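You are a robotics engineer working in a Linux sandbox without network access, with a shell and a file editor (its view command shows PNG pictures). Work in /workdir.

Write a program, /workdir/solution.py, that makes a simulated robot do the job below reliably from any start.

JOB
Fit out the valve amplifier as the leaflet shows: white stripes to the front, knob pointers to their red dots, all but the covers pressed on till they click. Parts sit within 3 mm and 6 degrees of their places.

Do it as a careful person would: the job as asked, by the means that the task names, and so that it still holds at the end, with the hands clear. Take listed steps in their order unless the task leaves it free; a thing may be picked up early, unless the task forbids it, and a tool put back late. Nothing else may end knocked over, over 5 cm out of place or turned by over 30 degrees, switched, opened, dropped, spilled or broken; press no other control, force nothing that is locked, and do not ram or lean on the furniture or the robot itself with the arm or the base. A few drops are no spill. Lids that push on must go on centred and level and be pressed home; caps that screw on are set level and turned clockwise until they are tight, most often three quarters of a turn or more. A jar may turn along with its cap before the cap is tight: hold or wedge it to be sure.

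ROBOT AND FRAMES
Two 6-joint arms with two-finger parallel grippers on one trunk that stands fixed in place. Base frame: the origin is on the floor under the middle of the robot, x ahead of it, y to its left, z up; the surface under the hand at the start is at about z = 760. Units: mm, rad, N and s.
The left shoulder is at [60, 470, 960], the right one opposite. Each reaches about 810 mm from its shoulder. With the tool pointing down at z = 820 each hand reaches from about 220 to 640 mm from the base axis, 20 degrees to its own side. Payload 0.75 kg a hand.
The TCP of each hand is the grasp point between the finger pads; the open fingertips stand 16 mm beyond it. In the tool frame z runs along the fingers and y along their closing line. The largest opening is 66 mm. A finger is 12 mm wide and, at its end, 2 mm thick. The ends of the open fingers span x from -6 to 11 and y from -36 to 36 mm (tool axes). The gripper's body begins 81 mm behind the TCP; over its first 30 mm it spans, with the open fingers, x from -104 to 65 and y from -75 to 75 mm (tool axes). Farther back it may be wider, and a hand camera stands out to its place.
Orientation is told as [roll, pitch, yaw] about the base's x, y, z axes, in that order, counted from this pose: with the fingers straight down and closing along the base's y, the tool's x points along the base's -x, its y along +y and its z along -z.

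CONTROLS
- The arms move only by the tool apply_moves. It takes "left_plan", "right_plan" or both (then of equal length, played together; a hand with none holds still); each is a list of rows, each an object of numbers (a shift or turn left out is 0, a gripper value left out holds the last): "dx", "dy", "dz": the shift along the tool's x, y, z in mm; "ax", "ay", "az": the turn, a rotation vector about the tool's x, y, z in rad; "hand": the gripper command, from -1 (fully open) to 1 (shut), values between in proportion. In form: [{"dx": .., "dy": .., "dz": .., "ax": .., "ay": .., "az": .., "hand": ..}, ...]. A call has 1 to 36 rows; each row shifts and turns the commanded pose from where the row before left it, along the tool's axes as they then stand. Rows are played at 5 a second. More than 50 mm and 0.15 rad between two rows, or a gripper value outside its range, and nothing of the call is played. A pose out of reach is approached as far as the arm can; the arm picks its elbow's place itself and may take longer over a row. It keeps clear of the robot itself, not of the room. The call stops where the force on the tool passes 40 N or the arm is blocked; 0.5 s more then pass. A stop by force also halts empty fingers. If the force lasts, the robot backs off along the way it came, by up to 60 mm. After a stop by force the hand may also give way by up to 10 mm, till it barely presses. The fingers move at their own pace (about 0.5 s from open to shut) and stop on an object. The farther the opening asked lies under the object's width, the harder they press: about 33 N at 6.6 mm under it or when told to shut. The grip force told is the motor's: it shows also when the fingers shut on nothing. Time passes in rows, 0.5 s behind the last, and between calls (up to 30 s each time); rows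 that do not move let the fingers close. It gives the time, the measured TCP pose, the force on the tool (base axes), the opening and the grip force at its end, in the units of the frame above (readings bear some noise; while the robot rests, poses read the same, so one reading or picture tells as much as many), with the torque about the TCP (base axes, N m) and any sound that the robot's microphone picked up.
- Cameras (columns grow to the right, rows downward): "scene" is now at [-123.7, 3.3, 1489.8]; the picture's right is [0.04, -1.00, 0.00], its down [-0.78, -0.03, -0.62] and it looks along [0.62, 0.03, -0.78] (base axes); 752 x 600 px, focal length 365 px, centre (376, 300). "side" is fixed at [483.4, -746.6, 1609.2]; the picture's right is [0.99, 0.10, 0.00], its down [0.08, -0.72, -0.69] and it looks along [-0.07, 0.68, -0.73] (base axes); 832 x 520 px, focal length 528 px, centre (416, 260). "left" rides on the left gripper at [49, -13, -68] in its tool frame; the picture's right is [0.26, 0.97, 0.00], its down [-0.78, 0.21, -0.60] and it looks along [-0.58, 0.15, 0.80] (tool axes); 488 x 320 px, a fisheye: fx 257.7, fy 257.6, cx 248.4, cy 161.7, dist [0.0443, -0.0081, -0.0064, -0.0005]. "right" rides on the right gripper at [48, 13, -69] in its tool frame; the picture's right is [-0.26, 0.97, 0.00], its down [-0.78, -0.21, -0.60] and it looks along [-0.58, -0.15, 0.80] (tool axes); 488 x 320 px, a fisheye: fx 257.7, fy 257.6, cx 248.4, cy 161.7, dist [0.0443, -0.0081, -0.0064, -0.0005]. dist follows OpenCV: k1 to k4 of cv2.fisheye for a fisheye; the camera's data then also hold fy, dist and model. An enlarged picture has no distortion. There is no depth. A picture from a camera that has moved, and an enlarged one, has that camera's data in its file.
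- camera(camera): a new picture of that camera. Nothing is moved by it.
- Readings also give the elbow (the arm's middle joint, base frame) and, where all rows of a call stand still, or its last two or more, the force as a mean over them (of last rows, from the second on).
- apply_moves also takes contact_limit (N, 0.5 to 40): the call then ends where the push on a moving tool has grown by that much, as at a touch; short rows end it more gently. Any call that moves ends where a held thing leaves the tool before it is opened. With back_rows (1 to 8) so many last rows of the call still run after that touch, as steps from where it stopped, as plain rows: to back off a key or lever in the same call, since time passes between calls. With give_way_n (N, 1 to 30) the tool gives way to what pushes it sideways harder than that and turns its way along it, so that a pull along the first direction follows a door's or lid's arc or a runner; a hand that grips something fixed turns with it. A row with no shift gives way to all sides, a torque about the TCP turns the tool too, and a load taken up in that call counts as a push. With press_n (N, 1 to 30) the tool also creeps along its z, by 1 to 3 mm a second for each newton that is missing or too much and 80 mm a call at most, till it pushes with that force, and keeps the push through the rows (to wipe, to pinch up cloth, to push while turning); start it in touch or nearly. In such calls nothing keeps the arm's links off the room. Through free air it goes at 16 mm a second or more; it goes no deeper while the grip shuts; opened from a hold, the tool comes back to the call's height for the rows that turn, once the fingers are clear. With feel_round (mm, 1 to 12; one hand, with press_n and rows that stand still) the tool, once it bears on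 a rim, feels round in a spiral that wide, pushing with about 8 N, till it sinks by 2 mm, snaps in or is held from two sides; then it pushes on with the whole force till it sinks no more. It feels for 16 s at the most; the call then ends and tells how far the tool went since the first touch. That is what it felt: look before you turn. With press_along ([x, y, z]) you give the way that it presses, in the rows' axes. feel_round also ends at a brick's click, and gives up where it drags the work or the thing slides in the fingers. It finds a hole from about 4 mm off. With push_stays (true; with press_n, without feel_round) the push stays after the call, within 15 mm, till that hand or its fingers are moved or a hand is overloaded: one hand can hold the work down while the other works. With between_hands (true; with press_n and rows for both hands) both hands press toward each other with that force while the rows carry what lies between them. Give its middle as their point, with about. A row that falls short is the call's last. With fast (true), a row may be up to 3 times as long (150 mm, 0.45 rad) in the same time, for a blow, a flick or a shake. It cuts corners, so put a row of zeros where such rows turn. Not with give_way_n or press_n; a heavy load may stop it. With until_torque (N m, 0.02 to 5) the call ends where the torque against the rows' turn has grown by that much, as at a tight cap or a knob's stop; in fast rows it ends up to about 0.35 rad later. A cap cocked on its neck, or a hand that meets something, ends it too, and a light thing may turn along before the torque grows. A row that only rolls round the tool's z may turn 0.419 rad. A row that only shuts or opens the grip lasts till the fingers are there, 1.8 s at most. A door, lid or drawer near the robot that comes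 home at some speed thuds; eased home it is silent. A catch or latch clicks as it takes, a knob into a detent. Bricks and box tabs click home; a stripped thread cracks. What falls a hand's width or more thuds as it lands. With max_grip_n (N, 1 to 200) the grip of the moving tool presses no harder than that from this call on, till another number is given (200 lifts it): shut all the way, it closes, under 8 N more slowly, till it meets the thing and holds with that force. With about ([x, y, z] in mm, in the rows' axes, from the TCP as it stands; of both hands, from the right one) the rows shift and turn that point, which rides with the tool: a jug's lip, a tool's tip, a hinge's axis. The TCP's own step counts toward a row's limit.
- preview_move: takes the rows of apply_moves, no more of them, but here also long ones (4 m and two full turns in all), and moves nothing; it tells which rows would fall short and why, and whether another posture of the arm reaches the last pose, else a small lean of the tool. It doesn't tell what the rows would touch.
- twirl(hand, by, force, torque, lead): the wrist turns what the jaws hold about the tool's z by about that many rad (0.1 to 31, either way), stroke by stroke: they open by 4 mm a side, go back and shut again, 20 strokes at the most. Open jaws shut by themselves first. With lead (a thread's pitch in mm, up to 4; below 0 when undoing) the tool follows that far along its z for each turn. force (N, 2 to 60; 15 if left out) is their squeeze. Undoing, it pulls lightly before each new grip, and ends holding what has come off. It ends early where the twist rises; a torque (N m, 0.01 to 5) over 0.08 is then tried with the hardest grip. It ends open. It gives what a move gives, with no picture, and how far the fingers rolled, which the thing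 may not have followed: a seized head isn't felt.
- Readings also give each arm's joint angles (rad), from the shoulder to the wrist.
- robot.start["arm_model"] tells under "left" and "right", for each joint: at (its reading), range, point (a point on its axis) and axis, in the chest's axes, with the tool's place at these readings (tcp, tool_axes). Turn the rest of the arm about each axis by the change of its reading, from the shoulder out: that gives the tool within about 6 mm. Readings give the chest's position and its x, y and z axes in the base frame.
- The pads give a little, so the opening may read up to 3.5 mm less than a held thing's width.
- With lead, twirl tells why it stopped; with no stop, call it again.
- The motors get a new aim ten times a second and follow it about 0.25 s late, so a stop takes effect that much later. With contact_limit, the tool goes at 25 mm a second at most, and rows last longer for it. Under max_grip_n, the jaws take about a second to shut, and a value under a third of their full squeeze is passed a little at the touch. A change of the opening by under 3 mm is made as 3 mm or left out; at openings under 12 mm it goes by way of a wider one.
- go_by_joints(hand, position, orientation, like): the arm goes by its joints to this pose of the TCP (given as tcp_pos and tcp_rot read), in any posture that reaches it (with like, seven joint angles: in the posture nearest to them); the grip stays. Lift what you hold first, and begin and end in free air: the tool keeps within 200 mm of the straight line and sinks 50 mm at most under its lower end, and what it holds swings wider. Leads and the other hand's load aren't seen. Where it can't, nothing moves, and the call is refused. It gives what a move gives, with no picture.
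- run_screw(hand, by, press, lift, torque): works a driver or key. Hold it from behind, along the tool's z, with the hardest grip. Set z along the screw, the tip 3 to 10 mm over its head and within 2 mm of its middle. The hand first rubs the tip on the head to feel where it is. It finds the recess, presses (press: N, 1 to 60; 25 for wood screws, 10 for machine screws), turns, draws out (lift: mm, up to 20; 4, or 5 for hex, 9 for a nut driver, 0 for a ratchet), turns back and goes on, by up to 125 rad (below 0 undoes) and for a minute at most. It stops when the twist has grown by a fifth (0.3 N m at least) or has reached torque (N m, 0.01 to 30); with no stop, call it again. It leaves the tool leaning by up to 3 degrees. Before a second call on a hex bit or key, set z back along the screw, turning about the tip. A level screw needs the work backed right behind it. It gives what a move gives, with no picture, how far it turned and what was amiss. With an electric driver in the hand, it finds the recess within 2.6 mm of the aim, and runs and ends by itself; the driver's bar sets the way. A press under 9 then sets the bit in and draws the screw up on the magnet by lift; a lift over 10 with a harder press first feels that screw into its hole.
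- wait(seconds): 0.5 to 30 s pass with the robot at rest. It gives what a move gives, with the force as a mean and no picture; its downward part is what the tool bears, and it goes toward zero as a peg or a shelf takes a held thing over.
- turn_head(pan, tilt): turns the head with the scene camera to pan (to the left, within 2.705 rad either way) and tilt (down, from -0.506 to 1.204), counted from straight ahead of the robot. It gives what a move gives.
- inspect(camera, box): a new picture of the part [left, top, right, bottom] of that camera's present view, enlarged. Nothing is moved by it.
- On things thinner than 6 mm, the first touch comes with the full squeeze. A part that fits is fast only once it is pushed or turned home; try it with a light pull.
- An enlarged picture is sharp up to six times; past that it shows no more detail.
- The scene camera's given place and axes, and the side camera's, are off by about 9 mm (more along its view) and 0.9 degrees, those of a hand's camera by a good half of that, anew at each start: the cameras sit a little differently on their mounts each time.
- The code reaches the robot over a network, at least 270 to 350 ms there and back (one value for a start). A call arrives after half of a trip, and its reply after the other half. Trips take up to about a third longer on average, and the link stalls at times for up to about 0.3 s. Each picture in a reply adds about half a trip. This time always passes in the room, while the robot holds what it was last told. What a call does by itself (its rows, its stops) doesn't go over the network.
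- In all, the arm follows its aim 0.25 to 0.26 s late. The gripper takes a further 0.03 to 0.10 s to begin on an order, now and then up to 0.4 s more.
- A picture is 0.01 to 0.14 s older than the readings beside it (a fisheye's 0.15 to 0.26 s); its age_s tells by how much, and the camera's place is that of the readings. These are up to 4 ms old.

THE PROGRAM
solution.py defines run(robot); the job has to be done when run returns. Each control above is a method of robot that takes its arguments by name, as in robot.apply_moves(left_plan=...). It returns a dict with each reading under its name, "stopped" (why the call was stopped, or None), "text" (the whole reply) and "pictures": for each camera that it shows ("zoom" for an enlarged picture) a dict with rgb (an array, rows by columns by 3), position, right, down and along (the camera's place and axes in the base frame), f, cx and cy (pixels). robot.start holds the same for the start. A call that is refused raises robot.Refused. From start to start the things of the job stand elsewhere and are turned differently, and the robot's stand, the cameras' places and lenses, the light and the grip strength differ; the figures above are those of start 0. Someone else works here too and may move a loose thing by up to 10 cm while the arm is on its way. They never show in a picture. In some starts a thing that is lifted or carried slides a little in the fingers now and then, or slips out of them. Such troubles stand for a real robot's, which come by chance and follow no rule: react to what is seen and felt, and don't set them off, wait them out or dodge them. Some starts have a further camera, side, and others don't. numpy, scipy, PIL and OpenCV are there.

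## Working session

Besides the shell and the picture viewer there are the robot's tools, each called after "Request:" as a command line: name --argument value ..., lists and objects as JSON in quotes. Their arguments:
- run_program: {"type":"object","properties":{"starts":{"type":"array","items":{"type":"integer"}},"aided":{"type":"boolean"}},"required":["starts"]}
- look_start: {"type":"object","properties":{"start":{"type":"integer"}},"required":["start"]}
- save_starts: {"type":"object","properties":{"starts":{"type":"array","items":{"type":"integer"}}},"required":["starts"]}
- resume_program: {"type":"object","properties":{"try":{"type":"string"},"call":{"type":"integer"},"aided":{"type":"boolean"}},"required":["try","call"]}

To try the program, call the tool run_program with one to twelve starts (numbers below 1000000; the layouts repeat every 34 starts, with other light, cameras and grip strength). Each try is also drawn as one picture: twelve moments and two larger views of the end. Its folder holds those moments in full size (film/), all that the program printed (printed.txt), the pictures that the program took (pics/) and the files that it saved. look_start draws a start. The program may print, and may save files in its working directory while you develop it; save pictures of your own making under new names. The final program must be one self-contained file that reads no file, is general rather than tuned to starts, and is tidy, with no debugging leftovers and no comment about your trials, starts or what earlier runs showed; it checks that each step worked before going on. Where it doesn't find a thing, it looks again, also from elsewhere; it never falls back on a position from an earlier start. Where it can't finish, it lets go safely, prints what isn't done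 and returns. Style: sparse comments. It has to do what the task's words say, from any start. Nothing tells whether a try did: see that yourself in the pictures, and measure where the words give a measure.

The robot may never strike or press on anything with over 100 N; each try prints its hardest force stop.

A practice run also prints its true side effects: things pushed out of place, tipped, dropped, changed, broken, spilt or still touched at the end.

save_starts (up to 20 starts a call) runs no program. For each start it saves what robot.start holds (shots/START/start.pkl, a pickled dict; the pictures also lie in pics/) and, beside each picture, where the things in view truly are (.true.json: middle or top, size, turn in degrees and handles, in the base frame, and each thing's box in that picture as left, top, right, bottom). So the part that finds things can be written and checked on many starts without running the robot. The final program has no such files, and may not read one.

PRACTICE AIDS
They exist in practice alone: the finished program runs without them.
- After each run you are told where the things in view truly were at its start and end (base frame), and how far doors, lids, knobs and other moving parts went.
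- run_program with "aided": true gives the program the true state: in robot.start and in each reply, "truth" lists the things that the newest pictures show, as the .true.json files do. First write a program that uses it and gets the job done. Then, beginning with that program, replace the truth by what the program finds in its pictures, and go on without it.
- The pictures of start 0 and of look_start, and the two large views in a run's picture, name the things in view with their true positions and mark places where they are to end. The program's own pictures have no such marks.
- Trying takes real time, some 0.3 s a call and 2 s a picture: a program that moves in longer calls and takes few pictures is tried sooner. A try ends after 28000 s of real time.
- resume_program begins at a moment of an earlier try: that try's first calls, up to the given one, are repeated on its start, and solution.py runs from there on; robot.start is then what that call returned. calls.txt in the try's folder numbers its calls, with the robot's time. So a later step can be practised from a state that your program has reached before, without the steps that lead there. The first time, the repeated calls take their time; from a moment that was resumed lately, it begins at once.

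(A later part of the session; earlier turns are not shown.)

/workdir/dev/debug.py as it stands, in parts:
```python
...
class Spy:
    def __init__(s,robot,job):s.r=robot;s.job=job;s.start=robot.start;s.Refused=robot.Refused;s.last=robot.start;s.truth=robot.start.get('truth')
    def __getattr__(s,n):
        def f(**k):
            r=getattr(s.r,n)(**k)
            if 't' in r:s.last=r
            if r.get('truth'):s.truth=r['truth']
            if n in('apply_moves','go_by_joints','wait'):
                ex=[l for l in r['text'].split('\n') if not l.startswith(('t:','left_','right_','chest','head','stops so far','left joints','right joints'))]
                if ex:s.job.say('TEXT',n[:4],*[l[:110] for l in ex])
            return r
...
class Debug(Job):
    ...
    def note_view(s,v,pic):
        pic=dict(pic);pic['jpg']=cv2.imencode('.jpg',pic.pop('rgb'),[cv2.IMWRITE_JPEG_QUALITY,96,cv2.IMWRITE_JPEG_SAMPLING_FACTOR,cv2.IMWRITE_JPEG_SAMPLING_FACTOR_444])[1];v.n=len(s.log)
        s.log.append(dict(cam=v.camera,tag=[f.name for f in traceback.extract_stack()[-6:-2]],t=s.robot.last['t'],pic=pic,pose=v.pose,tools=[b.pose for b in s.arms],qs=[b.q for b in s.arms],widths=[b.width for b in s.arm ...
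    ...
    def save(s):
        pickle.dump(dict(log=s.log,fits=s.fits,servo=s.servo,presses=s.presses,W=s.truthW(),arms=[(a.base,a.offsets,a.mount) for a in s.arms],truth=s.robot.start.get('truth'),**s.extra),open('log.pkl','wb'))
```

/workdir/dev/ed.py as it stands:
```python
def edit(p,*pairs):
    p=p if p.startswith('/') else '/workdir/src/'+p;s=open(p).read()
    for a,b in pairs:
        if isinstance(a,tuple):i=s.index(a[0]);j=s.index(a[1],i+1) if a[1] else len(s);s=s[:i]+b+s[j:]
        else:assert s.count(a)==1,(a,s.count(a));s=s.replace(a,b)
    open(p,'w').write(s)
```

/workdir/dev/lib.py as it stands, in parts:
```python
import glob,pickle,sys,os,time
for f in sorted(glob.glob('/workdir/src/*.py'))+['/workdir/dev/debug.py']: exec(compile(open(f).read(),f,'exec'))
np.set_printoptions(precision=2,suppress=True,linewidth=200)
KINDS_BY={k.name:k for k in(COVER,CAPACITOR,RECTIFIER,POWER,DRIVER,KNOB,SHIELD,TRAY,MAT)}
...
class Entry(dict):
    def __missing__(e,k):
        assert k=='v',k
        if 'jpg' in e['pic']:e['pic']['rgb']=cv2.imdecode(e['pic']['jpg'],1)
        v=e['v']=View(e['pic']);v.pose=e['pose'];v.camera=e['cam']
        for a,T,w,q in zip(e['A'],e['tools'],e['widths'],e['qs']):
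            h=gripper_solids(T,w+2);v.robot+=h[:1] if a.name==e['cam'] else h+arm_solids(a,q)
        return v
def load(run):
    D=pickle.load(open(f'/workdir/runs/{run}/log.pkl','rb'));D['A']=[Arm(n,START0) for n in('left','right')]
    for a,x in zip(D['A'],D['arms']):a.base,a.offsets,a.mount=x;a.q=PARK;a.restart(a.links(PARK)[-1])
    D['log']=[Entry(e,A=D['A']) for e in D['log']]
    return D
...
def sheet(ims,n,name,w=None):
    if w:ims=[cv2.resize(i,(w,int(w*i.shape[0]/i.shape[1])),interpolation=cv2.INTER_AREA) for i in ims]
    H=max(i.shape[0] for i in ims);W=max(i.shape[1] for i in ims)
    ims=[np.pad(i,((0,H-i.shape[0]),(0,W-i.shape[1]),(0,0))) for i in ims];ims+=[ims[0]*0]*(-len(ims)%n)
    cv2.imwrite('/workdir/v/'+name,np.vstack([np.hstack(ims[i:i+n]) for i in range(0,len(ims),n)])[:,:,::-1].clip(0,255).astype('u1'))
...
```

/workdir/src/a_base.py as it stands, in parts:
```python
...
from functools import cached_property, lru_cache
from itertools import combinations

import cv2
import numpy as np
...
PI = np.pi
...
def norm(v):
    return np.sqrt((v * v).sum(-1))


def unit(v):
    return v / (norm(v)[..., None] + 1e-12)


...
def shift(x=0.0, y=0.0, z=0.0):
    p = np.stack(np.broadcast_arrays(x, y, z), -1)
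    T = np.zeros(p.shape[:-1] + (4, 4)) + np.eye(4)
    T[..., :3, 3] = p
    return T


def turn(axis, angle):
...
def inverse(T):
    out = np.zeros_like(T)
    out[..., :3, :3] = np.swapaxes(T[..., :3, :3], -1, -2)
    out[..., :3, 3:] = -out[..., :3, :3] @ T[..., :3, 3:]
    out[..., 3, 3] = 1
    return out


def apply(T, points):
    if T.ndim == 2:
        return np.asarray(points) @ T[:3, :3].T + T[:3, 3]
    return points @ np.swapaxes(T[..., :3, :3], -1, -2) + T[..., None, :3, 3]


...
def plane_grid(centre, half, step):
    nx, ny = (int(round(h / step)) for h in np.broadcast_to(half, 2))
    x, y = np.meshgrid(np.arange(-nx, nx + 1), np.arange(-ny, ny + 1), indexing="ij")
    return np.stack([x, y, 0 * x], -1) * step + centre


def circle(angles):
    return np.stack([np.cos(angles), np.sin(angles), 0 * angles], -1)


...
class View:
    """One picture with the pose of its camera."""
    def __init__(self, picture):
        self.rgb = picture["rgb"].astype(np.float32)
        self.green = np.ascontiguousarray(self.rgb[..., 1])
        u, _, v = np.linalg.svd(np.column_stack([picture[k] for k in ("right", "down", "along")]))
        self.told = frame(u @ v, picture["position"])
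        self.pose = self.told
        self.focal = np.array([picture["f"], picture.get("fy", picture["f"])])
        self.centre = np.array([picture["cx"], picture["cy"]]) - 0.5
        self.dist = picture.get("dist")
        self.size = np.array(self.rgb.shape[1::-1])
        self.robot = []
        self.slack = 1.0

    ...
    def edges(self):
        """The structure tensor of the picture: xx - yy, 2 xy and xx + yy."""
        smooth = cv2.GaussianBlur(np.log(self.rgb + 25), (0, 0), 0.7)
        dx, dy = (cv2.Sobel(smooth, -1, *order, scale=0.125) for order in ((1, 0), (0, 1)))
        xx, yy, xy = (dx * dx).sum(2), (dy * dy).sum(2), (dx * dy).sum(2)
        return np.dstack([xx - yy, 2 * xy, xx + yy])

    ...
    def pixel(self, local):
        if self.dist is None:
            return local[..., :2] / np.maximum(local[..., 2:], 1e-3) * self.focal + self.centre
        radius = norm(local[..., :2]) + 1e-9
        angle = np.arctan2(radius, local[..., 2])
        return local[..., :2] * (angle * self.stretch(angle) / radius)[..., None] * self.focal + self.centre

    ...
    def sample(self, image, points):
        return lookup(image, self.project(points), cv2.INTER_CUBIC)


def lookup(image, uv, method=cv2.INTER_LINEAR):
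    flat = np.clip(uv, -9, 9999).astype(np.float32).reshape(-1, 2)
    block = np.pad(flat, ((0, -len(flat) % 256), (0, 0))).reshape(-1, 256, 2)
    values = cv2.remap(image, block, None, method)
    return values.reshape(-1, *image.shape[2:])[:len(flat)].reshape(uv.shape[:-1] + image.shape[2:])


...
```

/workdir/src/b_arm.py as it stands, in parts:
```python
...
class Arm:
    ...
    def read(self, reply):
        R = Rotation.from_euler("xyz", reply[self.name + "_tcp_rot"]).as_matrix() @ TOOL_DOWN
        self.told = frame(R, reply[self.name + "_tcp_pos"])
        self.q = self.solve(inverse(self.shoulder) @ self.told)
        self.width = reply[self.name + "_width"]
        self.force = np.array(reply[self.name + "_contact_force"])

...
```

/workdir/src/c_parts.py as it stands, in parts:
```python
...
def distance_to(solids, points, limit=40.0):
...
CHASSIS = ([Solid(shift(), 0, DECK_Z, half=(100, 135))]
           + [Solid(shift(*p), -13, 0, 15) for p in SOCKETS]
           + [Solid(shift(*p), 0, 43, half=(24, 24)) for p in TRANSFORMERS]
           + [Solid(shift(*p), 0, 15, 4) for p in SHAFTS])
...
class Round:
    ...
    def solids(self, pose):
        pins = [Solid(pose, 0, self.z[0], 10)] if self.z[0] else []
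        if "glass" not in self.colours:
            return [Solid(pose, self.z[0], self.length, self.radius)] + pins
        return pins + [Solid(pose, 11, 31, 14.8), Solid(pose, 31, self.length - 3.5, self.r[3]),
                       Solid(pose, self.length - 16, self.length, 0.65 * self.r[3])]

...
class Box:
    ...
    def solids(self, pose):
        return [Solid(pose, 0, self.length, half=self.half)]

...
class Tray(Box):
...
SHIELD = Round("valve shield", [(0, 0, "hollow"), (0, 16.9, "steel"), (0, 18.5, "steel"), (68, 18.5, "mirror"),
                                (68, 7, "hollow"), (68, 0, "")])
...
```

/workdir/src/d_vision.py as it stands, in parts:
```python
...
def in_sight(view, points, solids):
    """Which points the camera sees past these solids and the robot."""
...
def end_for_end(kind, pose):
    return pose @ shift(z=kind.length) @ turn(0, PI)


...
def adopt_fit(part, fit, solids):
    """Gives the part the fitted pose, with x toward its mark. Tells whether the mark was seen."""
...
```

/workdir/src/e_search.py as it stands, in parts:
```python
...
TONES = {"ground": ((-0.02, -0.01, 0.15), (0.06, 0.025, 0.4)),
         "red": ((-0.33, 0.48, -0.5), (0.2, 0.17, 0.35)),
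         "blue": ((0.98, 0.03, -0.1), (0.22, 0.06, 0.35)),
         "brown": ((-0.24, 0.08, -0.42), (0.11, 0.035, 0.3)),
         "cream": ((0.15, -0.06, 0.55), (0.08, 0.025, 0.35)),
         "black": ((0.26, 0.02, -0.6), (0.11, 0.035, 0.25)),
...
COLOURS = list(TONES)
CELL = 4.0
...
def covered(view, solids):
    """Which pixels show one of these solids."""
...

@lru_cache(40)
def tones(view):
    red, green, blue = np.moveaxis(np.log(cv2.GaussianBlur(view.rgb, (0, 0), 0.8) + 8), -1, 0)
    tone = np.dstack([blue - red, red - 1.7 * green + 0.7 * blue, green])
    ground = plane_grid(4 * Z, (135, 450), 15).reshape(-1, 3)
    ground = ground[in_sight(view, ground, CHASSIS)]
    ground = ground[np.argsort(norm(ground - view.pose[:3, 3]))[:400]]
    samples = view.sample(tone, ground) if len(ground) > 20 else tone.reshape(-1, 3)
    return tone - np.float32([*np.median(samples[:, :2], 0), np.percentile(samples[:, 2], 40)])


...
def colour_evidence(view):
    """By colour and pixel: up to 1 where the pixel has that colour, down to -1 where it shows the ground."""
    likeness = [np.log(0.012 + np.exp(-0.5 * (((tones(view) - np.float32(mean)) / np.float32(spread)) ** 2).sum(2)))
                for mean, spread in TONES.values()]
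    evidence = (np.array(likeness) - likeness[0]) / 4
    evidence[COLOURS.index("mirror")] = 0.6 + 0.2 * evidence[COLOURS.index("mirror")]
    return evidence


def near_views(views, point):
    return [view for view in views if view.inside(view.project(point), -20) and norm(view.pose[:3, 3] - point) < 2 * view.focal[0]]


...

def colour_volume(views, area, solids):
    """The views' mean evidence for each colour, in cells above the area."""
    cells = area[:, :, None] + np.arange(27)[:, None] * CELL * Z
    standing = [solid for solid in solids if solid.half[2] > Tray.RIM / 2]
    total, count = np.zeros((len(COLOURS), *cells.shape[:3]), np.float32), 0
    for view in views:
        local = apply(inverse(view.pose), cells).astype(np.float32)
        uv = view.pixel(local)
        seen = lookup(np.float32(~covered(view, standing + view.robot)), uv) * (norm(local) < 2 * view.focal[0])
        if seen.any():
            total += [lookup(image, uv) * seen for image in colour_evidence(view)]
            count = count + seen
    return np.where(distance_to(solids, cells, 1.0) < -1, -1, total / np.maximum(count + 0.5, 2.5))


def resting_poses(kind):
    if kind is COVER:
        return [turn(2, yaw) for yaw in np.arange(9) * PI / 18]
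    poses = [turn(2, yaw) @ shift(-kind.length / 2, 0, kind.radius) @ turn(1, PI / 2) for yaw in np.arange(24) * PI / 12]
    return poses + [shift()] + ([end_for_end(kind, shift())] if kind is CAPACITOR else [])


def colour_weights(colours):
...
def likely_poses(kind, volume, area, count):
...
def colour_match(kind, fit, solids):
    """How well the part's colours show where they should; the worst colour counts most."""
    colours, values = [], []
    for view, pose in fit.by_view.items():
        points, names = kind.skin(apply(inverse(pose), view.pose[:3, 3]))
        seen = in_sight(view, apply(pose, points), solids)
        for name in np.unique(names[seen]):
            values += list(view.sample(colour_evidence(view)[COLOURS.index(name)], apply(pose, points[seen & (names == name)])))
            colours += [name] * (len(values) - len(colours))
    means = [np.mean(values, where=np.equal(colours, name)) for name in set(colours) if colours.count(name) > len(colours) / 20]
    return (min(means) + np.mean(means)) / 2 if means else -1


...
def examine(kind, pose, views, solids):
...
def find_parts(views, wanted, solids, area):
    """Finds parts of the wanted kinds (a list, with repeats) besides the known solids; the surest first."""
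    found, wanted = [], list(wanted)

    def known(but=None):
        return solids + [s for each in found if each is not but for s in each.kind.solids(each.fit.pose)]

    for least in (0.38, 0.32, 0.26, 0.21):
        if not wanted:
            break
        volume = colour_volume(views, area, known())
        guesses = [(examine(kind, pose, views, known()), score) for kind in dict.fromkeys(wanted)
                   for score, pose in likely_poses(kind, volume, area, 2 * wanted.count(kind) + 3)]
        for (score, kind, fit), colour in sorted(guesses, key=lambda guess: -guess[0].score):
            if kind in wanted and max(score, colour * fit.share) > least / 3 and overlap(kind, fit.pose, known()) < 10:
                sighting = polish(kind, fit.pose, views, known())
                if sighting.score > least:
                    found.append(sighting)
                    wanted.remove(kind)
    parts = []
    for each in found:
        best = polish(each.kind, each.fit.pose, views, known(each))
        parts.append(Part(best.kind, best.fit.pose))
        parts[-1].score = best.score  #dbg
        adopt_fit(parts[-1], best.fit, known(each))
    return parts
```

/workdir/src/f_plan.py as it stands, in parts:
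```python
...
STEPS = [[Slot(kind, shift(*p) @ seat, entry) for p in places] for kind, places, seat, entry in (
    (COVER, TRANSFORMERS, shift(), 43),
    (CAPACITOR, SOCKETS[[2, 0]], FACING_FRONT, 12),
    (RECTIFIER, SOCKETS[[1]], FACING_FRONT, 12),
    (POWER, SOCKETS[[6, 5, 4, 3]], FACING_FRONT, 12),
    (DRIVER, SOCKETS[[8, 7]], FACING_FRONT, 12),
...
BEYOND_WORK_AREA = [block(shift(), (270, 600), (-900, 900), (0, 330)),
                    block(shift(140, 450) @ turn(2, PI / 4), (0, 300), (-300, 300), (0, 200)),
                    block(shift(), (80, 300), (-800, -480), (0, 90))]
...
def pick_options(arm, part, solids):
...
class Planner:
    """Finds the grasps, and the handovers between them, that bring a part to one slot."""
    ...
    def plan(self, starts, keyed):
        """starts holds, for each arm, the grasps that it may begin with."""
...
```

```bash
cd /workdir; ls runs/025_start0 runs/025_start5; cat runs/025_start0/printed.txt | tail; cat runs/025_start5/printed.txt | tail; tail -25 runs/025_start0/notes.txt; tail -5 runs/025_start0/calls.txt; echo; tail -12 runs/025_start5/notes.txt; tail -3 runs/025_start5/calls.txt; du -sh runs/025*
```

```text
runs/025_start0:
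calls.txt
film
film.png
notes.txt
pics
printed.txt
solution.py

runs/025_start5:
calls.txt
film
film.png
notes.txt
pics
printed.txt
solution.py
[597|63] width 28.6
[601|63] fit 12 [-0.2 0.5 0.1 1.3 0.2 -0. ] 0.71 193 mark 151 0.00 0.03 1.25
[610|63] fit 13 [ 0.7 0. 0.4 0. -0. -0. ] 0.74 251 mark 39 0.07 0.0 0.09
[620|63] fit 14 [ 0.1 -0.2 0.1 -1.1 -0.2 0. ] 0.67 208 mark -30 0.02 0.05 1.04
[624|63] fit 15 [ 0. -0.1 0. -0.1 0. 0. ] 0.67 208 mark -31 0.02 0.05 0.86
[624|64] PLAN capacitor [ -53.6 -178.1 287.8] lying False left 10.82 h16/t85 h53/t30
[642|64] fit 16 [-0.4 1.4 0.2 1.3 0.4 -0. ] 0.78 318 mark 129 0.05 0.02 0.87 0.63
[650|64] meet [ 0.1 1.1 -0. -0.2 -0.1 -0.2]
[650|64] settled 0 [-0.2 0.4 1. ]
[653|64] widths 28.6 27.9
[665|64] fit 17 [-0.6 -0.7 -0.4 -1.4 0. 0. ] 0.83 193 mark 118 0.00 0.05 0.71
[672|64] fit 18 [ 1.4 0.2 -0.1 0.3 -2.4 -0. ] 0.77 199 mark 5 0.99 0.03 0.06
[672|64] PLAN capacitor [-51.7 -95.6 258.3] lying True right 4.56 h53/t31
[677|64] fit 19 [-0.5 0. 0. 0.1 0.8 0. ] 0.87 77 mark 0 0.00 0.01
[682|64] settled 0 [-0. 0.1 0.9]
[685|64] probe 0 [ 0.3 -0.6 -5.7 0.1 -0.4 -0. ] [0.9 0.1 2.1]
[688|64] down [ 0.3 -0.5 2. -0.2 -0.3 -0.1] [ 8.2 14. 0.2]
[691|64] press 4 [-0.1 -0. -0.2] [-0. -0.4 0.2] F [-1. -0.5 8.2]
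[709|65] fit 20 [-0.1 -0.1 1.9 0.1 -0. 0. ] 0.86 130 mark -1 0.99 0.01
[709|65] CHECK capacitor True False [0.1 0.1 1.9] -0.36
[726|65] settled 2 [-0.4 0.9 -1.1]
[732|65] press 8 [-0.5 0.6 -0.3] [ 0. 0.2 -0. ] F [ 6.4 -6.9 13.9]
[735|65] press 16 [-0.9 2.5 -0.9] [0.4 0.3 0.2] F [ 1.8 -1.4 14.7]
[736|65] TEXT appl heard: snap
[738|65] press 23 [-1. 1.4 -1. ] [ 0.2 0.3 -0. ] F [ 1.3 -0.9 18.2]
391 739.4 s apply_moves
392 740.8 s wait
393 742.6 s apply_moves
394 744.0 s wait
395 749.2 s apply_moves

[1708|119] fit 72 [-0.1 0. 0.1 0.2 0.7 -0. ] 0.72 68 0.03
[1716|119] settled 2 [-0.4 0. 0.7]
[1719|119] probe 0 [ 1.2 1.1 2.1 -0.6 -0.9 0.5] [-3.4 -9.4 7. ]
[1722|119] fit 73 [-0.4 -0. 0.1 0. 1.1 -0. ] 0.76 69 0.01
[1732|120] settled 2 [-0.2 0.3 0.5]
[1735|120] probe 1 [ 0.4 0.7 2.2 -0.3 -0.6 0.4] [-1.7 -6.3 6.1]
[1738|120] fit 74 [-0.3 0. -0. 0. 0.3 -0. ] 0.73 69 0.01
[1746|120] settled 2 [0.5 0.2 0. ]
[1749|120] probe 2 [ 2.3 0.8 2.4 0.1 -1. 0.2] [-2. -7.1 6.9]
[1760|120] settled 2 [-0.3 0.1 1.2]
[1763|120] probe 3 [ 1.5 2.4 2.3 -0.1 -0.8 0.4] [-3.2 -5. 6.8]
[1774|121] settled 2 [ 0.3 -0. -0.2]
1117 1771.2 s wait
1118 1772.4 s apply_moves
1119 1773.7 s wait
37M	runs/025_start0
142M	runs/025_start13
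144M	runs/025_start2
99M	runs/025_start5
159M	runs/025_start6
147M	runs/025_start8
```

```bash
cd /workdir && for s in 2 6 8 13; do echo == $s; grep -E "SETBACK|GAVE|SURVEY|STILL|BLOCKER|ASIDE|Trace|TEXT" runs/025_start$s/notes.txt | grep -v "heard: snap" | cut -c1-170 | awk '{k=$2 $3 $4 $5 $6; if(c[k]++<3)print}'; tail -1 runs/025_start$s/notes.txt; done
```

```text
== 2
[208|60] SURVEY missing min 0.3 mats [ 3. 290.6 -3.6] [ 12.5 -280.2 -3.3]
[1854|130] CHECK valve shield True True [-0. 0. -0.5] 0.0
== 6
[203|66] SURVEY missing valve shield min 0.31 mats [ 8.8 273.3 2.8] [ 0.1 -285.3 -0. ]
[612|92] BLOCKER 1 power valve [-32.9 295.4 22.3]
[652|92] ASIDE power valve [-47.6 263.2 22.6] 0
[1878|162] SURVEY missing valve shield min 0.49 mats [ 10. 273.2 2.8] [ 0.9 -284.9 -0. ]
[2160|176] SURVEY missing min 0.45 mats [ 9.6 273. 2.9] [ 0.3 -285.5 -0. ]
[2319|181] CHECK valve shield True True [ 0. 0. -0.4] 0.0
== 8
[200|59] SURVEY missing min 0.26 mats [ -2.6 291.2 2. ] [ -1.7 -276. 1.6]
[1334|107] SETBACK amplifier knob the grasp failed
[1930|129] CHECK valve shield True True [-0. -0. -0.4] 0.0
== 13
[212|50] SURVEY missing valve shield min 0.39 mats [ 2.5 277.1 5.1] [ 3.1 -267.4 -0.6]
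[866|77] SETBACK capacitor the part sits in the hand otherwise than planned
[1837|127] SURVEY missing valve shield min 0.48 mats [ 2.4 279.9 4.6] [ 3.6 -266.6 -0.6]
[1895|130] TEXT appl stopped in row 5 (right hand): the force on the tool passed its limit at 40 N (the readings are from after the
[1902|130] SETBACK valve shield the grasp failed
[2013|147] SURVEY missing valve shield min 0.48 mats [ 2.4 278.9 4.6] [ 4. -266.7 -0.5]
[2239|160] SURVEY missing min 0.48 mats [ 2.5 278.8 4.6] [ 3.6 -266.3 -0.5]
[2357|164] CHECK valve shield True True [-0. -0.2 -0.6] 0.0
```

```bash
cd /workdir && free -m; cat /sys/fs/cgroup/memory.max /sys/fs/cgroup/memory.peak /sys/fs/cgroup/memory.events 2>/dev/null; cat /sys/fs/cgroup/memory/memory.{limit_in_bytes,max_usage_in_bytes,oom_control} 2>/dev/null; dmesg 2>/dev/null | tail -5; df -h /workdir | tail -1; ls -la --time-style=full-iso runs/025_start0 runs/025_start5 runs/025_start2; du -sh runs
```

```text
               total        used        free      shared  buff/cache   available
Mem:            3984         325        3537          13         347        3659
Swap:              0           0           0
9223372036854771712
4017807360
oom_kill_disable 0
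under_oom 0
oom_kill 0
/dev/vda        252G  4.2G   78G   6% /
runs/025_start0:
total 1324
drwxr-xr-x  4 agent agent    4096 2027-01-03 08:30:03.669856535 +0000 .
drwxr-xr-x 55 agent agent    4096 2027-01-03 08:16:29.249826769 +0000 ..
-rw-r--r--  1 agent agent    7841 1970-01-01 00:00:00.000000000 +0000 calls.txt
drwxr-xr-x  2 agent agent    4096 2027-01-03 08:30:03.633856534 +0000 film
-rw-r--r--  1 agent agent 1213127 1970-01-01 00:00:00.000000000 +0000 film.png
-rw-r--r--  1 agent agent    4073 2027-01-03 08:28:36.557934304 +0000 notes.txt
drwxr-xr-x  2 agent agent   12288 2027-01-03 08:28:11.284790910 +0000 pics
-rw-r--r--  1 agent agent       0 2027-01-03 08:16:27.052822686 +0000 printed.txt
-rw-r--r--  1 agent agent  101169 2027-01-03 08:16:26.778836282 +0000 solution.py

runs/025_start2:
total 30584
drwxr-xr-x  4 agent agent     4096 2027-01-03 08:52:56.073906695 +0000 .
drwxr-xr-x 55 agent agent     4096 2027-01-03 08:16:29.249826769 +0000 ..
-rw-r--r--  1 agent agent    23380 1970-01-01 00:00:00.000000000 +0000 calls.txt
drwxr-xr-x  2 agent agent     4096 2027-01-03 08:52:56.001906693 +0000 film
-rw-r--r--  1 agent agent  1240895 1970-01-01 00:00:00.000000000 +0000 film.png
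-rw-r--r--  1 agent agent 29892028 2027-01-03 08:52:09.321904987 +0000 log.pkl
-rw-r--r--  1 agent agent    19591 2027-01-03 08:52:09.297904986 +0000 notes.txt
drwxr-xr-x  2 agent agent    20480 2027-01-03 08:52:09.231048222 +0000 pics
-rw-r--r--  1 agent agent        0 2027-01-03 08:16:29.553826780 +0000 printed.txt
-rw-r--r--  1 agent agent   101169 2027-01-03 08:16:29.257562404 +0000 solution.py

runs/025_start5:
total 1376
drwxr-xr-x  4 agent agent    4096 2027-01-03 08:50:42.669901819 +0000 .
drwxr-xr-x 55 agent agent    4096 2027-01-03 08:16:29.249826769 +0000 ..
-rw-r--r--  1 agent agent   23254 1970-01-01 00:00:00.000000000 +0000 calls.txt
drwxr-xr-x  2 agent agent    4096 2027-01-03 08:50:42.593901817 +0000 film
-rw-r--r--  1 agent agent 1224435 1970-01-01 00:00:00.000000000 +0000 film.png
-rw-r--r--  1 agent agent   18031 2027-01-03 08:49:30.521899183 +0000 notes.txt
drwxr-xr-x  2 agent agent   20480 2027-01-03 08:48:38.491482093 +0000 pics
-rw-r--r--  1 agent agent       0 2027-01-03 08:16:10.896515419 +0000 printed.txt
-rw-r--r--  1 agent agent  101169 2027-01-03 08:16:10.588796147 +0000 solution.py
2.6G	runs
```

```bash
cd /workdir && python3 - <<'E'
exec(open('dev/ed.py').read())
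edit('e_search.py',
("@lru_cache(40)\ndef tones","def per_view(function):\n    results = WeakKeyDictionary()\n    return lambda view: results[view] if view in results else results.setdefault(view, function(view))\n\n\n@per_view\ndef tones"),
("@lru_cache(40)\ndef colour_ev","@per_view\ndef colour_ev"),
("    return evidence\n","    return evidence.astype(np.float16)\n"),
(("def colour_volume","def resting_poses"),'''def colour_volume(views, area, solids):
    """The views' mean evidence for each colour, in cells above the area."""
    standing = [solid for solid in solids if solid.half[2] > Tray.RIM / 2]
    masks, slices = [~covered(view, standing + view.robot) for view in views], []
    for strip in np.array_split(area, 4, axis=1):
        cells = strip[:, :, None] + np.arange(27)[:, None] * CELL * Z
        total, count = np.zeros((len(COLOURS), *cells.shape[:3]), np.float32), np.float32(0.5)
        for view, mask in zip(views, masks):
            local = apply(inverse(view.pose), cells).astype(np.float32)
            uv = view.pixel(local)
            seen = lookup(mask, uv) * (norm(local) < 2 * view.focal[0])
            if seen.any():
                for layer, image in zip(total, colour_evidence(view)):
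                    layer += lookup(image, uv) * seen
                count = count + seen
        total /= np.maximum(count, 2.5)
        total[:, distance_to(solids, cells, 1.0) < -1] = -1
        slices.append(total)
    return np.concatenate(slices, axis=2)


'''),
("        volume = colour_volume(views, area, known())\n        guesses = [(examine(kind, pose, views, known()), score) for kind in dict.fromkeys(wanted)\n                   for score, pose in likely_poses(kind, volume, area, 2 * wanted.count(kind) + 3)]\n",
 "        guesses = [(examine(kind, pose, views, known()), score)\n                   for volume in [colour_volume(views, area, known())] for kind in dict.fromkeys(wanted)\n                   for score, pose in likely_poses(kind, volume, area, 2 * wanted.count(kind) + 3)]\n"))
edit('a_base.py',("from itertools import combinations\n","from itertools import combinations\nfrom weakref import WeakKeyDictionary\n"),
("values = cv2.remap(image, block, None, method)","values = cv2.remap(np.asarray(image, np.float32), block, None, method)"))
E
cat >> /tmp/m.py <<'E'
print(time.process_time())
del V
for e in D['log']:e.pop('v',None)
mem('freed')
import tracemalloc;tracemalloc.start()
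A=D['A'];S=so+BEYOND_WORK_AREA
for st in STEPS:
    sl=st[0]
    for p in [p for p in F if p.kind is sl.kind][:2]:
        tracemalloc.reset_peak()
        pl=Planner(A,sl,S,np.array([-600,0,730.]),np.random.default_rng(0))
        r=pl.plan({a:pick_options(a,p,S) for a in A},p.keyed)
        print(sl.kind.name,r and r.cost,tracemalloc.get_traced_memory()[1]>>20)
E
python3 /tmp/m.py
```

```text
import 98 ['51352']
load 134 ['86444']
231
views 198 ['150460']
[(600, 752, 3), (600, 752, 3), (320, 488, 3), (320, 488, 3)]
mats 356 ['272816']
parts 465 ['382816']
float16 float32
94.161323312
freed 465 ['266640']
transformer cover 9.561979934139558 14
transformer cover 10.041981784151135 16
capacitor 7.5549079710968785 59
capacitor 8.010845249116526 70
rectifier valve 2.9050585529742614 45
power valve 3.0308372886269486 82
power valve 3.032486183549441 95
driver valve 1.2983292962326811 67
driver valve 1.2989795976784122 71
amplifier knob 6.648591241257185 35
amplifier knob 6.654564715766329 37
valve shield 2.9058798050171277 41
valve shield 4.802986404869315 34
```

```bash
cd /workdir && python3 - <<'E'
exec(open('dev/ed.py').read())
edit('e_search.py',
(("@per_view\ndef colour_evidence","def near_views"),'''def colour_evidence(tone):
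    """For each colour: up to 1 where the tone is that colour's, down to -1 where it is the ground's."""
    tone = np.moveaxis(tone, -1, 0).copy()
    evidence = np.array([np.log(0.012 + np.exp(-0.5 * sum(((t - m) / s) ** 2 for t, m, s in zip(tone, *model)))) / 4
                         for model in TONES.values()])
    evidence -= evidence[0]
    evidence[COLOURS.index("mirror")] = 0.6 + 0.2 * evidence[COLOURS.index("mirror")]
    return evidence


'''),
(("def per_view","def tones"),"@lru_cache(20)\n"),
("cv2.GaussianBlur(view.rgb, (0, 0), 0.8)","cv2.GaussianBlur(np.float32(view.rgb), (0, 0), 0.8)"),
(("def colour_volume","def resting_poses"),'''def colour_volume(views, area, solids):
    """The views' mean evidence for each colour, in cells above the area."""
    cells = (area[:, :, None] + np.arange(27)[:, None] * CELL * Z).astype(np.float32)
    standing = [solid for solid in solids if solid.half[2] > Tray.RIM / 2]
    total, count = np.zeros((len(COLOURS), *cells.shape[:3]), np.float32), np.zeros(cells.shape[:3], np.float32)
    strips = [np.s_[..., j:j + 20, :] for j in range(0, cells.shape[1], 20)]
    for view in views:
        free, evidence = np.float32(~covered(view, standing + view.robot)), colour_evidence(tones(view))
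        for strip in strips:
            local = apply(inverse(view.pose), cells[:, strip[1]]).astype(np.float32)
            uv = view.pixel(local)
            seen = lookup(free, uv) * (norm(local) < 2 * view.focal[0])
            if seen.any():
                total[strip] += [lookup(image, uv) * seen for image in evidence]
                count[strip] += seen
    for strip in strips:
        inside = distance_to(solids, cells[:, strip[1]], 1.0) < -1
        total[strip] = np.where(inside, -1, total[strip] / np.maximum(count[strip] + 0.5, 2.5))
    return total


'''),
("""        for name in np.unique(names[seen]):
            values += list(view.sample(colour_evidence(view)[COLOURS.index(name)], apply(pose, points[seen & (names == name)])))
            colours += [name] * (len(values) - len(colours))
""","""        if seen.any():
            evidence = colour_evidence(view.sample(tones(view), apply(pose, points[seen])))
            values += [evidence[COLOURS.index(name), i] for i, name in enumerate(names[seen])]
            colours += list(names[seen])
"""),
("        adopt_fit(parts[-1], best.fit, known(each))\n","        adopt_fit(parts[-1], best.fit, known(each))\n    tones.cache_clear()\n"))
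edit('a_base.py',("from weakref import WeakKeyDictionary\n",""),
("values = cv2.remap(np.asarray(image, np.float32), block, None, method)","values = cv2.remap(image, block, None, method)"),
("""picture["rgb"].astype(np.float32)
        self.green = np.ascontiguousarray(self.rgb[..., 1])""","""np.ascontiguousarray(picture["rgb"])
        self.green = np.float32(self.rgb[..., 1])"""),
("np.log(self.rgb + 25)","np.log(np.float32(self.rgb) + 25)"))
E
grep -n "rgb" src/*.py | cut -c1-150; python3 /tmp/m.py 2>&1 | head -12; cat dev/t_find.py
```

```text
src/a_base.py:96:        self.rgb = np.ascontiguousarray(picture["rgb"])
src/a_base.py:97:        self.green = np.float32(self.rgb[..., 1])
src/a_base.py:104:        self.size = np.array(self.rgb.shape[1::-1])
src/a_base.py:111:        smooth = cv2.GaussianBlur(np.log(np.float32(self.rgb) + 25), (0, 0), 0.7)
src/d_vision.py:97:        light = np.log(view.sample(view.rgb, apply(pose, strip))[..., 1:].mean(-1).clip(0) + 20) * sign
src/e_search.py:34:    red, green, blue = np.moveaxis(np.log(cv2.GaussianBlur(np.float32(view.rgb), (0, 0), 0.8) + 8), -1, 0)
import 98 ['51404']
load 129 ['82564']
231
views 155 ['106692']
[(600, 752, 3), (600, 752, 3), (320, 488, 3), (320, 488, 3)]
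mats 316 ['232772']
parts 362 ['222040']
Traceback (most recent call last):
  File "/tmp/m.py", line 10, in <module>
    print(colour_evidence(V[0]).dtype,tones(V[0]).dtype)
          ~~~~~~~~~~~~~~~^^^^^^
  File "/workdir/src/e_search.py", line 45, in colour_evidence
exec(open('/workdir/dev/lib.py').read())
from multiprocessing import Pool
def one(n):
    cv2.setNumThreads(1);V,P,A=sv(n);t=time.time();area=plane_grid(10*X,(240,530),CELL)
    M0=[find_mat(k,side,V,CHASSIS) for k,side in((TRAY,1),(MAT,-1))];F=find_parts(V,[s.kind for st in STEPS for s in st],CHASSIS+TRAY.solids(M0[0].pose)+MAT.solids(M0[1].pose),area);S=CHASSIS+[s for p in F for s in p.solids()]
    M=[find_mat(k,side,V,S) for k,side in((TRAY,1),(MAT,-1))];o=[]
    for f in F:
        p=min([p for p in P if p.kind is f.kind],key=lambda p:norm(p.centre-f.centre));d=norm(p.centre-f.centre);c=p.pose[:3,2]@f.pose[:3,2]
        if d>2 or c<.99:o.append(f'{f.kind.name[:7]} d{d:.1f} c{c:.2f} s{f.score:.2f}')
    R=apply(M[0].pose,TRAY.RINGS);off=sorted(round(norm((R-f.pose[:3,3])[:,:2]).min(),1) for f in F if f.upright and f.centre[1]>0)
    pickle.dump(dict(parts=[(f.kind.name,f.pose,f.keyed) for f in F],mats=[m.pose for m in M]),open(f'/workdir/sv/{n}.found','wb'))
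    return f"{n}: {len(F)} {time.time()-t:.0f}s min {min(f.score for f in F):.2f} mats {M[0].share:.2f} {M[1].share:.2f} {max(abs(a.pose-b.pose).max() for a,b in zip(M,M0)):.1f} ring off {np.array(off[-3:])} ends {np.array([f.closed_end for f in F if f.kind is SHIELD])} {o}"
with Pool(2) as p:print(*p.map(one,list(map(int,sys.argv[1:])) or SV),sep='\n')
```

```bash
cd /workdir && python3 - <<'E'
exec(open('dev/ed.py').read())
edit('/workdir/dev/debug.py',
(("pic=dict(pic);pic['jpg']=",";v.n=len"),"pic=dict(pic);pic.pop('rgb');pic['call']=s.robot.n"),
("            r=getattr(s.r,n)(**k)\n","            s.n+=1;r=getattr(s.r,n)(**k)\n"),
("s.r=robot;s.job=job;","s.r=robot;s.n=0;s.job=job;"),
("        if ex:s.job.say","        if s.n%150==0:s.job.save()\n                if ex:s.job.say"))
edit('/workdir/dev/lib.py',
("        v=e['v']=View(e['pic'])","        if 'call' in e['pic']:e['pic']['rgb']=cv2.imread(glob.glob(f\"/workdir/runs/{e['run']}/pics/{e['pic']['call']:03d}_*.png\")[0])[:,:,::-1]\n        v=e['v']=View(e['pic'])"),
("Entry(e,A=D['A'])","Entry(e,A=D['A'],run=run)"))
E
grep -A22 "PLAN valve shield" runs/025_start5/notes.txt | head -40; echo; awk -F'[][|]' '$2>1830 && $2<2100' runs/025_start13/notes.txt | head -30; echo;  awk -F'[][|]' '$2>1290 && $2<1380' runs/025_start8/notes.txt; awk -F'[][|]' '$2>820 && $2<900' runs/025_start13/notes.txt
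```

```text
[1674|118] PLAN valve shield [ -80.1 -363.1 27.2] lying True right 5.68 h14/t105 h42/t15
[1682|118] fit 70 [-0. -0.3 -0.2 0.1 0.1 0. ] 0.72 231 0.0 0.45
[1689|118] pick pick [ 1.3 -0.4 1.8 0.3 0.2 -0.6] [ 1.5 -0.2 2.6]
[1692|118] settled 1 [-0.7 0.5 -1.6]
[1694|118] width 35.0
[1698|118] fit 71 [ 0.3 0.4 0.7 1.5 -0.3 -0. ] 0.66 191 0.02 0.38
[1698|118] PLAN valve shield [ -79.9 -362.2 55.1] lying True right 10.91 h55/t75
[1708|119] fit 72 [-0.1 0. 0.1 0.2 0.7 -0. ] 0.72 68 0.03
[1716|119] settled 2 [-0.4 0. 0.7]
[1719|119] probe 0 [ 1.2 1.1 2.1 -0.6 -0.9 0.5] [-3.4 -9.4 7. ]
[1722|119] fit 73 [-0.4 -0. 0.1 0. 1.1 -0. ] 0.76 69 0.01
[1732|120] settled 2 [-0.2 0.3 0.5]
[1735|120] probe 1 [ 0.4 0.7 2.2 -0.3 -0.6 0.4] [-1.7 -6.3 6.1]
[1738|120] fit 74 [-0.3 0. -0. 0. 0.3 -0. ] 0.73 69 0.01
[1746|120] settled 2 [0.5 0.2 0. ]
[1749|120] probe 2 [ 2.3 0.8 2.4 0.1 -1. 0.2] [-2. -7.1 6.9]
[1760|120] settled 2 [-0.3 0.1 1.2]
[1763|120] probe 3 [ 1.5 2.4 2.3 -0.1 -0.8 0.4] [-3.2 -5. 6.8]
[1774|121] settled 2 [ 0.3 -0. -0.2]

[1837|127] SURVEY missing valve shield min 0.48 mats [ 2.4 279.9 4.6] [ 3.6 -266.6 -0.6]
[1880|129] fit 81 [ 0.2 -2.4 68.2 314. 0. -0.4] 0.61 620 0.53 0.3 0.21 0.29 0.27
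[1880|129] study 0.53 True 0.64
[1880|130] PLAN valve shield [ -25.5 -278.8 27.1] lying True right 3.87 h58/t45
[1889|130] fit 82 [ 0.1 0.1 0.3 0.1 -0.1 -0. ] 0.7 294 0.0 0.7
[1895|130] TEXT appl stopped in row 5 (right hand): the force on the tool passed its limit at 40 N (the readings are from after the
[1896|130] pick pick [ 35. 4.1 -35.8 -1.7 -0.2 1.4] [ 4.1 -0.1 5.3]
[1896|130] width 49.8
[1902|130] SETBACK valve shield the grasp failed
[2013|147] SURVEY missing valve shield min 0.48 mats [ 2.4 278.9 4.6] [ 4. -266.7 -0.5]
[2058|149] fit 83 [ 0.1 -0.3 -0. 0. 0.1 0. ] 0.64 757 0.29 0.31 0.36 0.44 0.78
[2058|149] study 0.61 True 0.55
[2058|150] PLAN valve shield [ -25.3 -279.1 26.9] lying True right 3.88 h58/t45
[2066|150] fit 84 [ 0.5 -1.1 -0.5 -7.6 -0.1 -0.1] 0.65 293 0.0 0.58
[2073|150] pick pick [ 1.6 -0.1 -2.9 -0.3 0.4 1.7] [-13.1 -0.9 9.6]
[2078|150] settled 1 [0.8 0. 2.2]
[2081|150] width 35.0
[2084|150] fit 85 [ 0.3 -0.1 0.3 0. -0.1 -0. ] 0.75 248 0.02 0.5
[2084|150] PLAN valve shield [ -24.8 -281.2 52.8] lying True right 2.47 h60/t45
[2094|151] fit 86 [0.1 0. 0. 0. 0.1 0. ] 0.8 218 0.05 0.01

[1291|105] press 29 [ 0.1 0.2 -0.2] [-0.2 -0.2 0.1] F [ 0.8 -1.3 22.3]
[1292|105] TEXT appl heard: snap
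[1294|105] press 35 [ 0. 0.8 -0.9] [ 0. -0. -0.2] F [ 0.9 -0.3 25.1]
[1308|105] fit 56 [-0.1 0. 0.9 0. 0. -0. ] 0.65 118 mark 1 0.87 0.0
[1308|105] CHECK driver valve True True [ 0.1 -0. 0.9] 0.32
[1308|107] PLAN amplifier knob [-114.1 -207.7 17. ] up True left 11.19 h11/t45
[1321|107] fit 57 [-0.7 0.9 0.4 -0.1 0. -0. ] 0.77 52 mark 0 0.50 0.0
[1328|107] pick pick [-6.7 1.1 -1.1 -0.7 -1.8 0.2] [ 1.8 -1.1 2.6]
[1328|107] width 39.6
[1334|107] SETBACK amplifier knob the grasp failed
[1342|109] PLAN amplifier knob [ -97.1 -279.2 17.1] up True right 27.42 h12/t15 h11/t165 h10/t60
[1353|109] fit 58 [-0.1 0.6 0.2 -0.1 -0. 0. ] 0.89 81 mark 1 0.76 0.0 0.65
[1360|109] pick pick [-0.8 1.1 -0.9 -0.4 -0. -0.1] [1.4 1.1 3.6]
[1362|109] settled 1 [-0.5 0.7 0.2]
[1365|109] width 25.7
[1368|109] fit 59 [ 0. 0.3 0.3 0. -0.8 0. ] 0.76 54 mark 0 0.70 0.04 0.63
[1368|110] PLAN amplifier knob [ -98.3 -276.4 47.9] up True right 25.87 h12/t15 h11/t165 h10/t60
[821|76] fit 30 [ 0.2 0.2 -0.2 0. 0. -0. ] 0.7 232 mark -152 0.04 0.04 0.7
[821|76] PLAN capacitor [-39.4 -27.1 204.9] lying True left 7.32 h20/t150 h53/t30
[833|76] fit 31 [-0.2 0.2 0.1 0.2 0.2 -0. ] 0.75 333 mark 83 0.19 0.01 0.09 0.35
[841|76] meet [ 0.6 0.9 0.5 -0.4 0.3 0.3]
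[841|76] settled 0 [-0.2 0.3 1.2]
[844|76] widths 28.7 28.0
[856|77] fit 32 [ 0.1 -0. -0.1 0.3 -0.2 -0. ] 0.77 215 mark -155 0.08 0.02 0.44
[856|77] PLAN capacitor [-46.9 -61.6 205.9] lying True right 2.51 h53/t30
[866|77] fit 33 [-0.7 -0.4 0.3 -0.7 1.2 -0. ] 0.87 127 mark -9 0.99 0.1 0.01
[866|77] SETBACK capacitor the part sits in the hand otherwise than planned
[866|77] PLAN capacitor [ 67.1 46.8 103.9] up True right 12.36 h52/t29 h20/t165 h53/t30
[887|77] fit 34 [ 0.3 -0. -0.2 -0.2 -1.1 0. ] 0.79 234 mark 135 0.22 0.0 0.34 0.29
[895|77] meet [ 0.2 0.2 0.3 0. 0.3 -0.2]
[895|77] settled 0 [-0. -0.3 0.1]
[898|77] widths 28.0 28.6
```

```bash
cd /workdir && ls runs/025_start5/pics/*.png | sort -t/ -k4 -n | tail -8; python3 - <<'E'
exec(open('/workdir/dev/lib.py').read())
fs=sorted(glob.glob('runs/025_start5/pics/*.png'),key=lambda f:int(os.path.basename(f).split('_')[0]))[-4:]
sheet([cv2.imread(f)[:,:,::-1] for f in fs[-2:]],2,'a.png')
E
```

```text
runs/025_start5/pics/1127_zoom.png
runs/025_start5/pics/1128_zoom.png
runs/025_start5/pics/1132_zoom.png
runs/025_start5/pics/1133_zoom.png
runs/025_start5/pics/1144_zoom.png
runs/025_start5/pics/1145_zoom.png
runs/025_start5/pics/1156_zoom.png
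runs/025_start5/pics/1157_zoom.png
```

View /workdir/v/a.png

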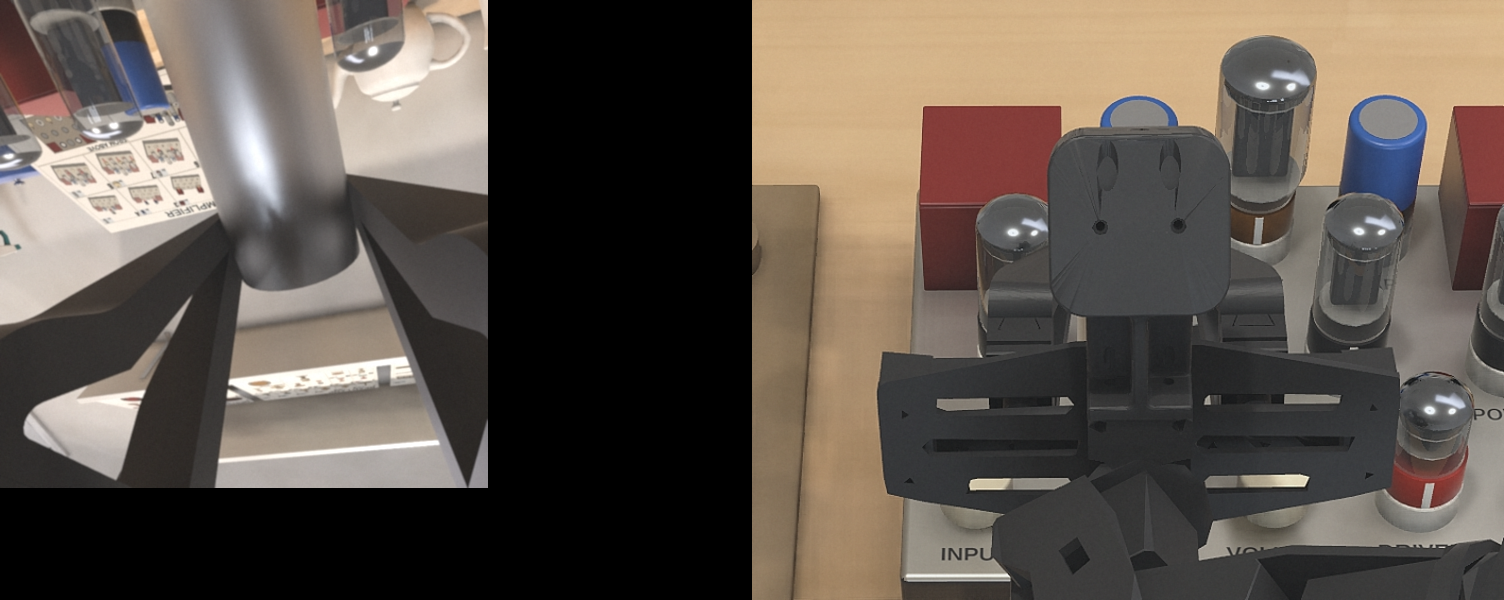

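```bash
cd /workdir && python3 - <<'E'
exec(open('dev/ed.py').read())
edit('/workdir/dev/debug.py',("pic['call']=s.robot.n","pic['call']=s.robot.np-1"),("s.n=0;","s.n=s.np=0;"),("r=getattr(s.r,n)(**k)\n","r=getattr(s.r,n)(**k);s.np+=len(r.get('pictures') or {})\n"))
edit('/workdir/dev/lib.py',(("cv2.imread(glob.glob(f","[:,:,::-1]\n        v=e"),"cv2.imread(e['files'][e['pic']['call']])"),
("    D['log']=[Entry(e,A=D['A'],run=run)","    files=[f for f in sorted(glob.glob(f'/workdir/runs/{run}/pics/*.png'),key=lambda f:int(os.path.basename(f).split('_')[0])) if '/000_' not in f]\n    D['log']=[Entry(e,A=D['A'],files=files)"))
E
python3 - <<'E'
exec(open('/workdir/dev/lib.py').read())
rows=[[],[]]
for run in ['025_start2','025_start6','025_start8','025_start13']:
    D=load(run)
    for i,f in enumerate(D['fits']):
        if f['kind']!='valve shield':continue
        S=CHASSIS+[s for n,p in f['others'] for s in KINDS_BY[n].solids(p)]
        for n,pose in f['by'].items():
            v=D['log'][n]['v']
            for sign,end in((0,pose),(1,end_for_end(SHIELD,pose))):
                face=end@shift(z=68);eye=apply(inverse(face),v.pose[:3,3]);face=face@turn(2,np.arctan2(eye[1],eye[0]))
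                px=7*v.focal[0]/norm(eye)*unit(eye)[2];out=circle(np.arange(24)*PI/12);seen=in_sight(v,apply(face,9*out),S)
                if px>2 and seen.sum()>16:
                    im=np.ascontiguousarray(v.sample(v.rgb,apply(face,plane_grid(0,21,.5))))
                    light=np.log(v.sample(v.green,apply(face,out[seen,None]*np.array([[4.5],[9.5]]))).clip(0)+20);e=np.percentile(np.diff(light),30)
                    cv2.putText(im,f'{e:.2f} {unit(eye)[2]:.1f}',(0,10),0,.36,(0,255,0));rows[int(e<.08)].append(im)
print(len(rows[0]),len(rows[1]))
sheet(rows[0]+[rows[0][0]*0]*(-len(rows[0])%18)+rows[1],18,'a.png')
E
```

```text
38 52
```

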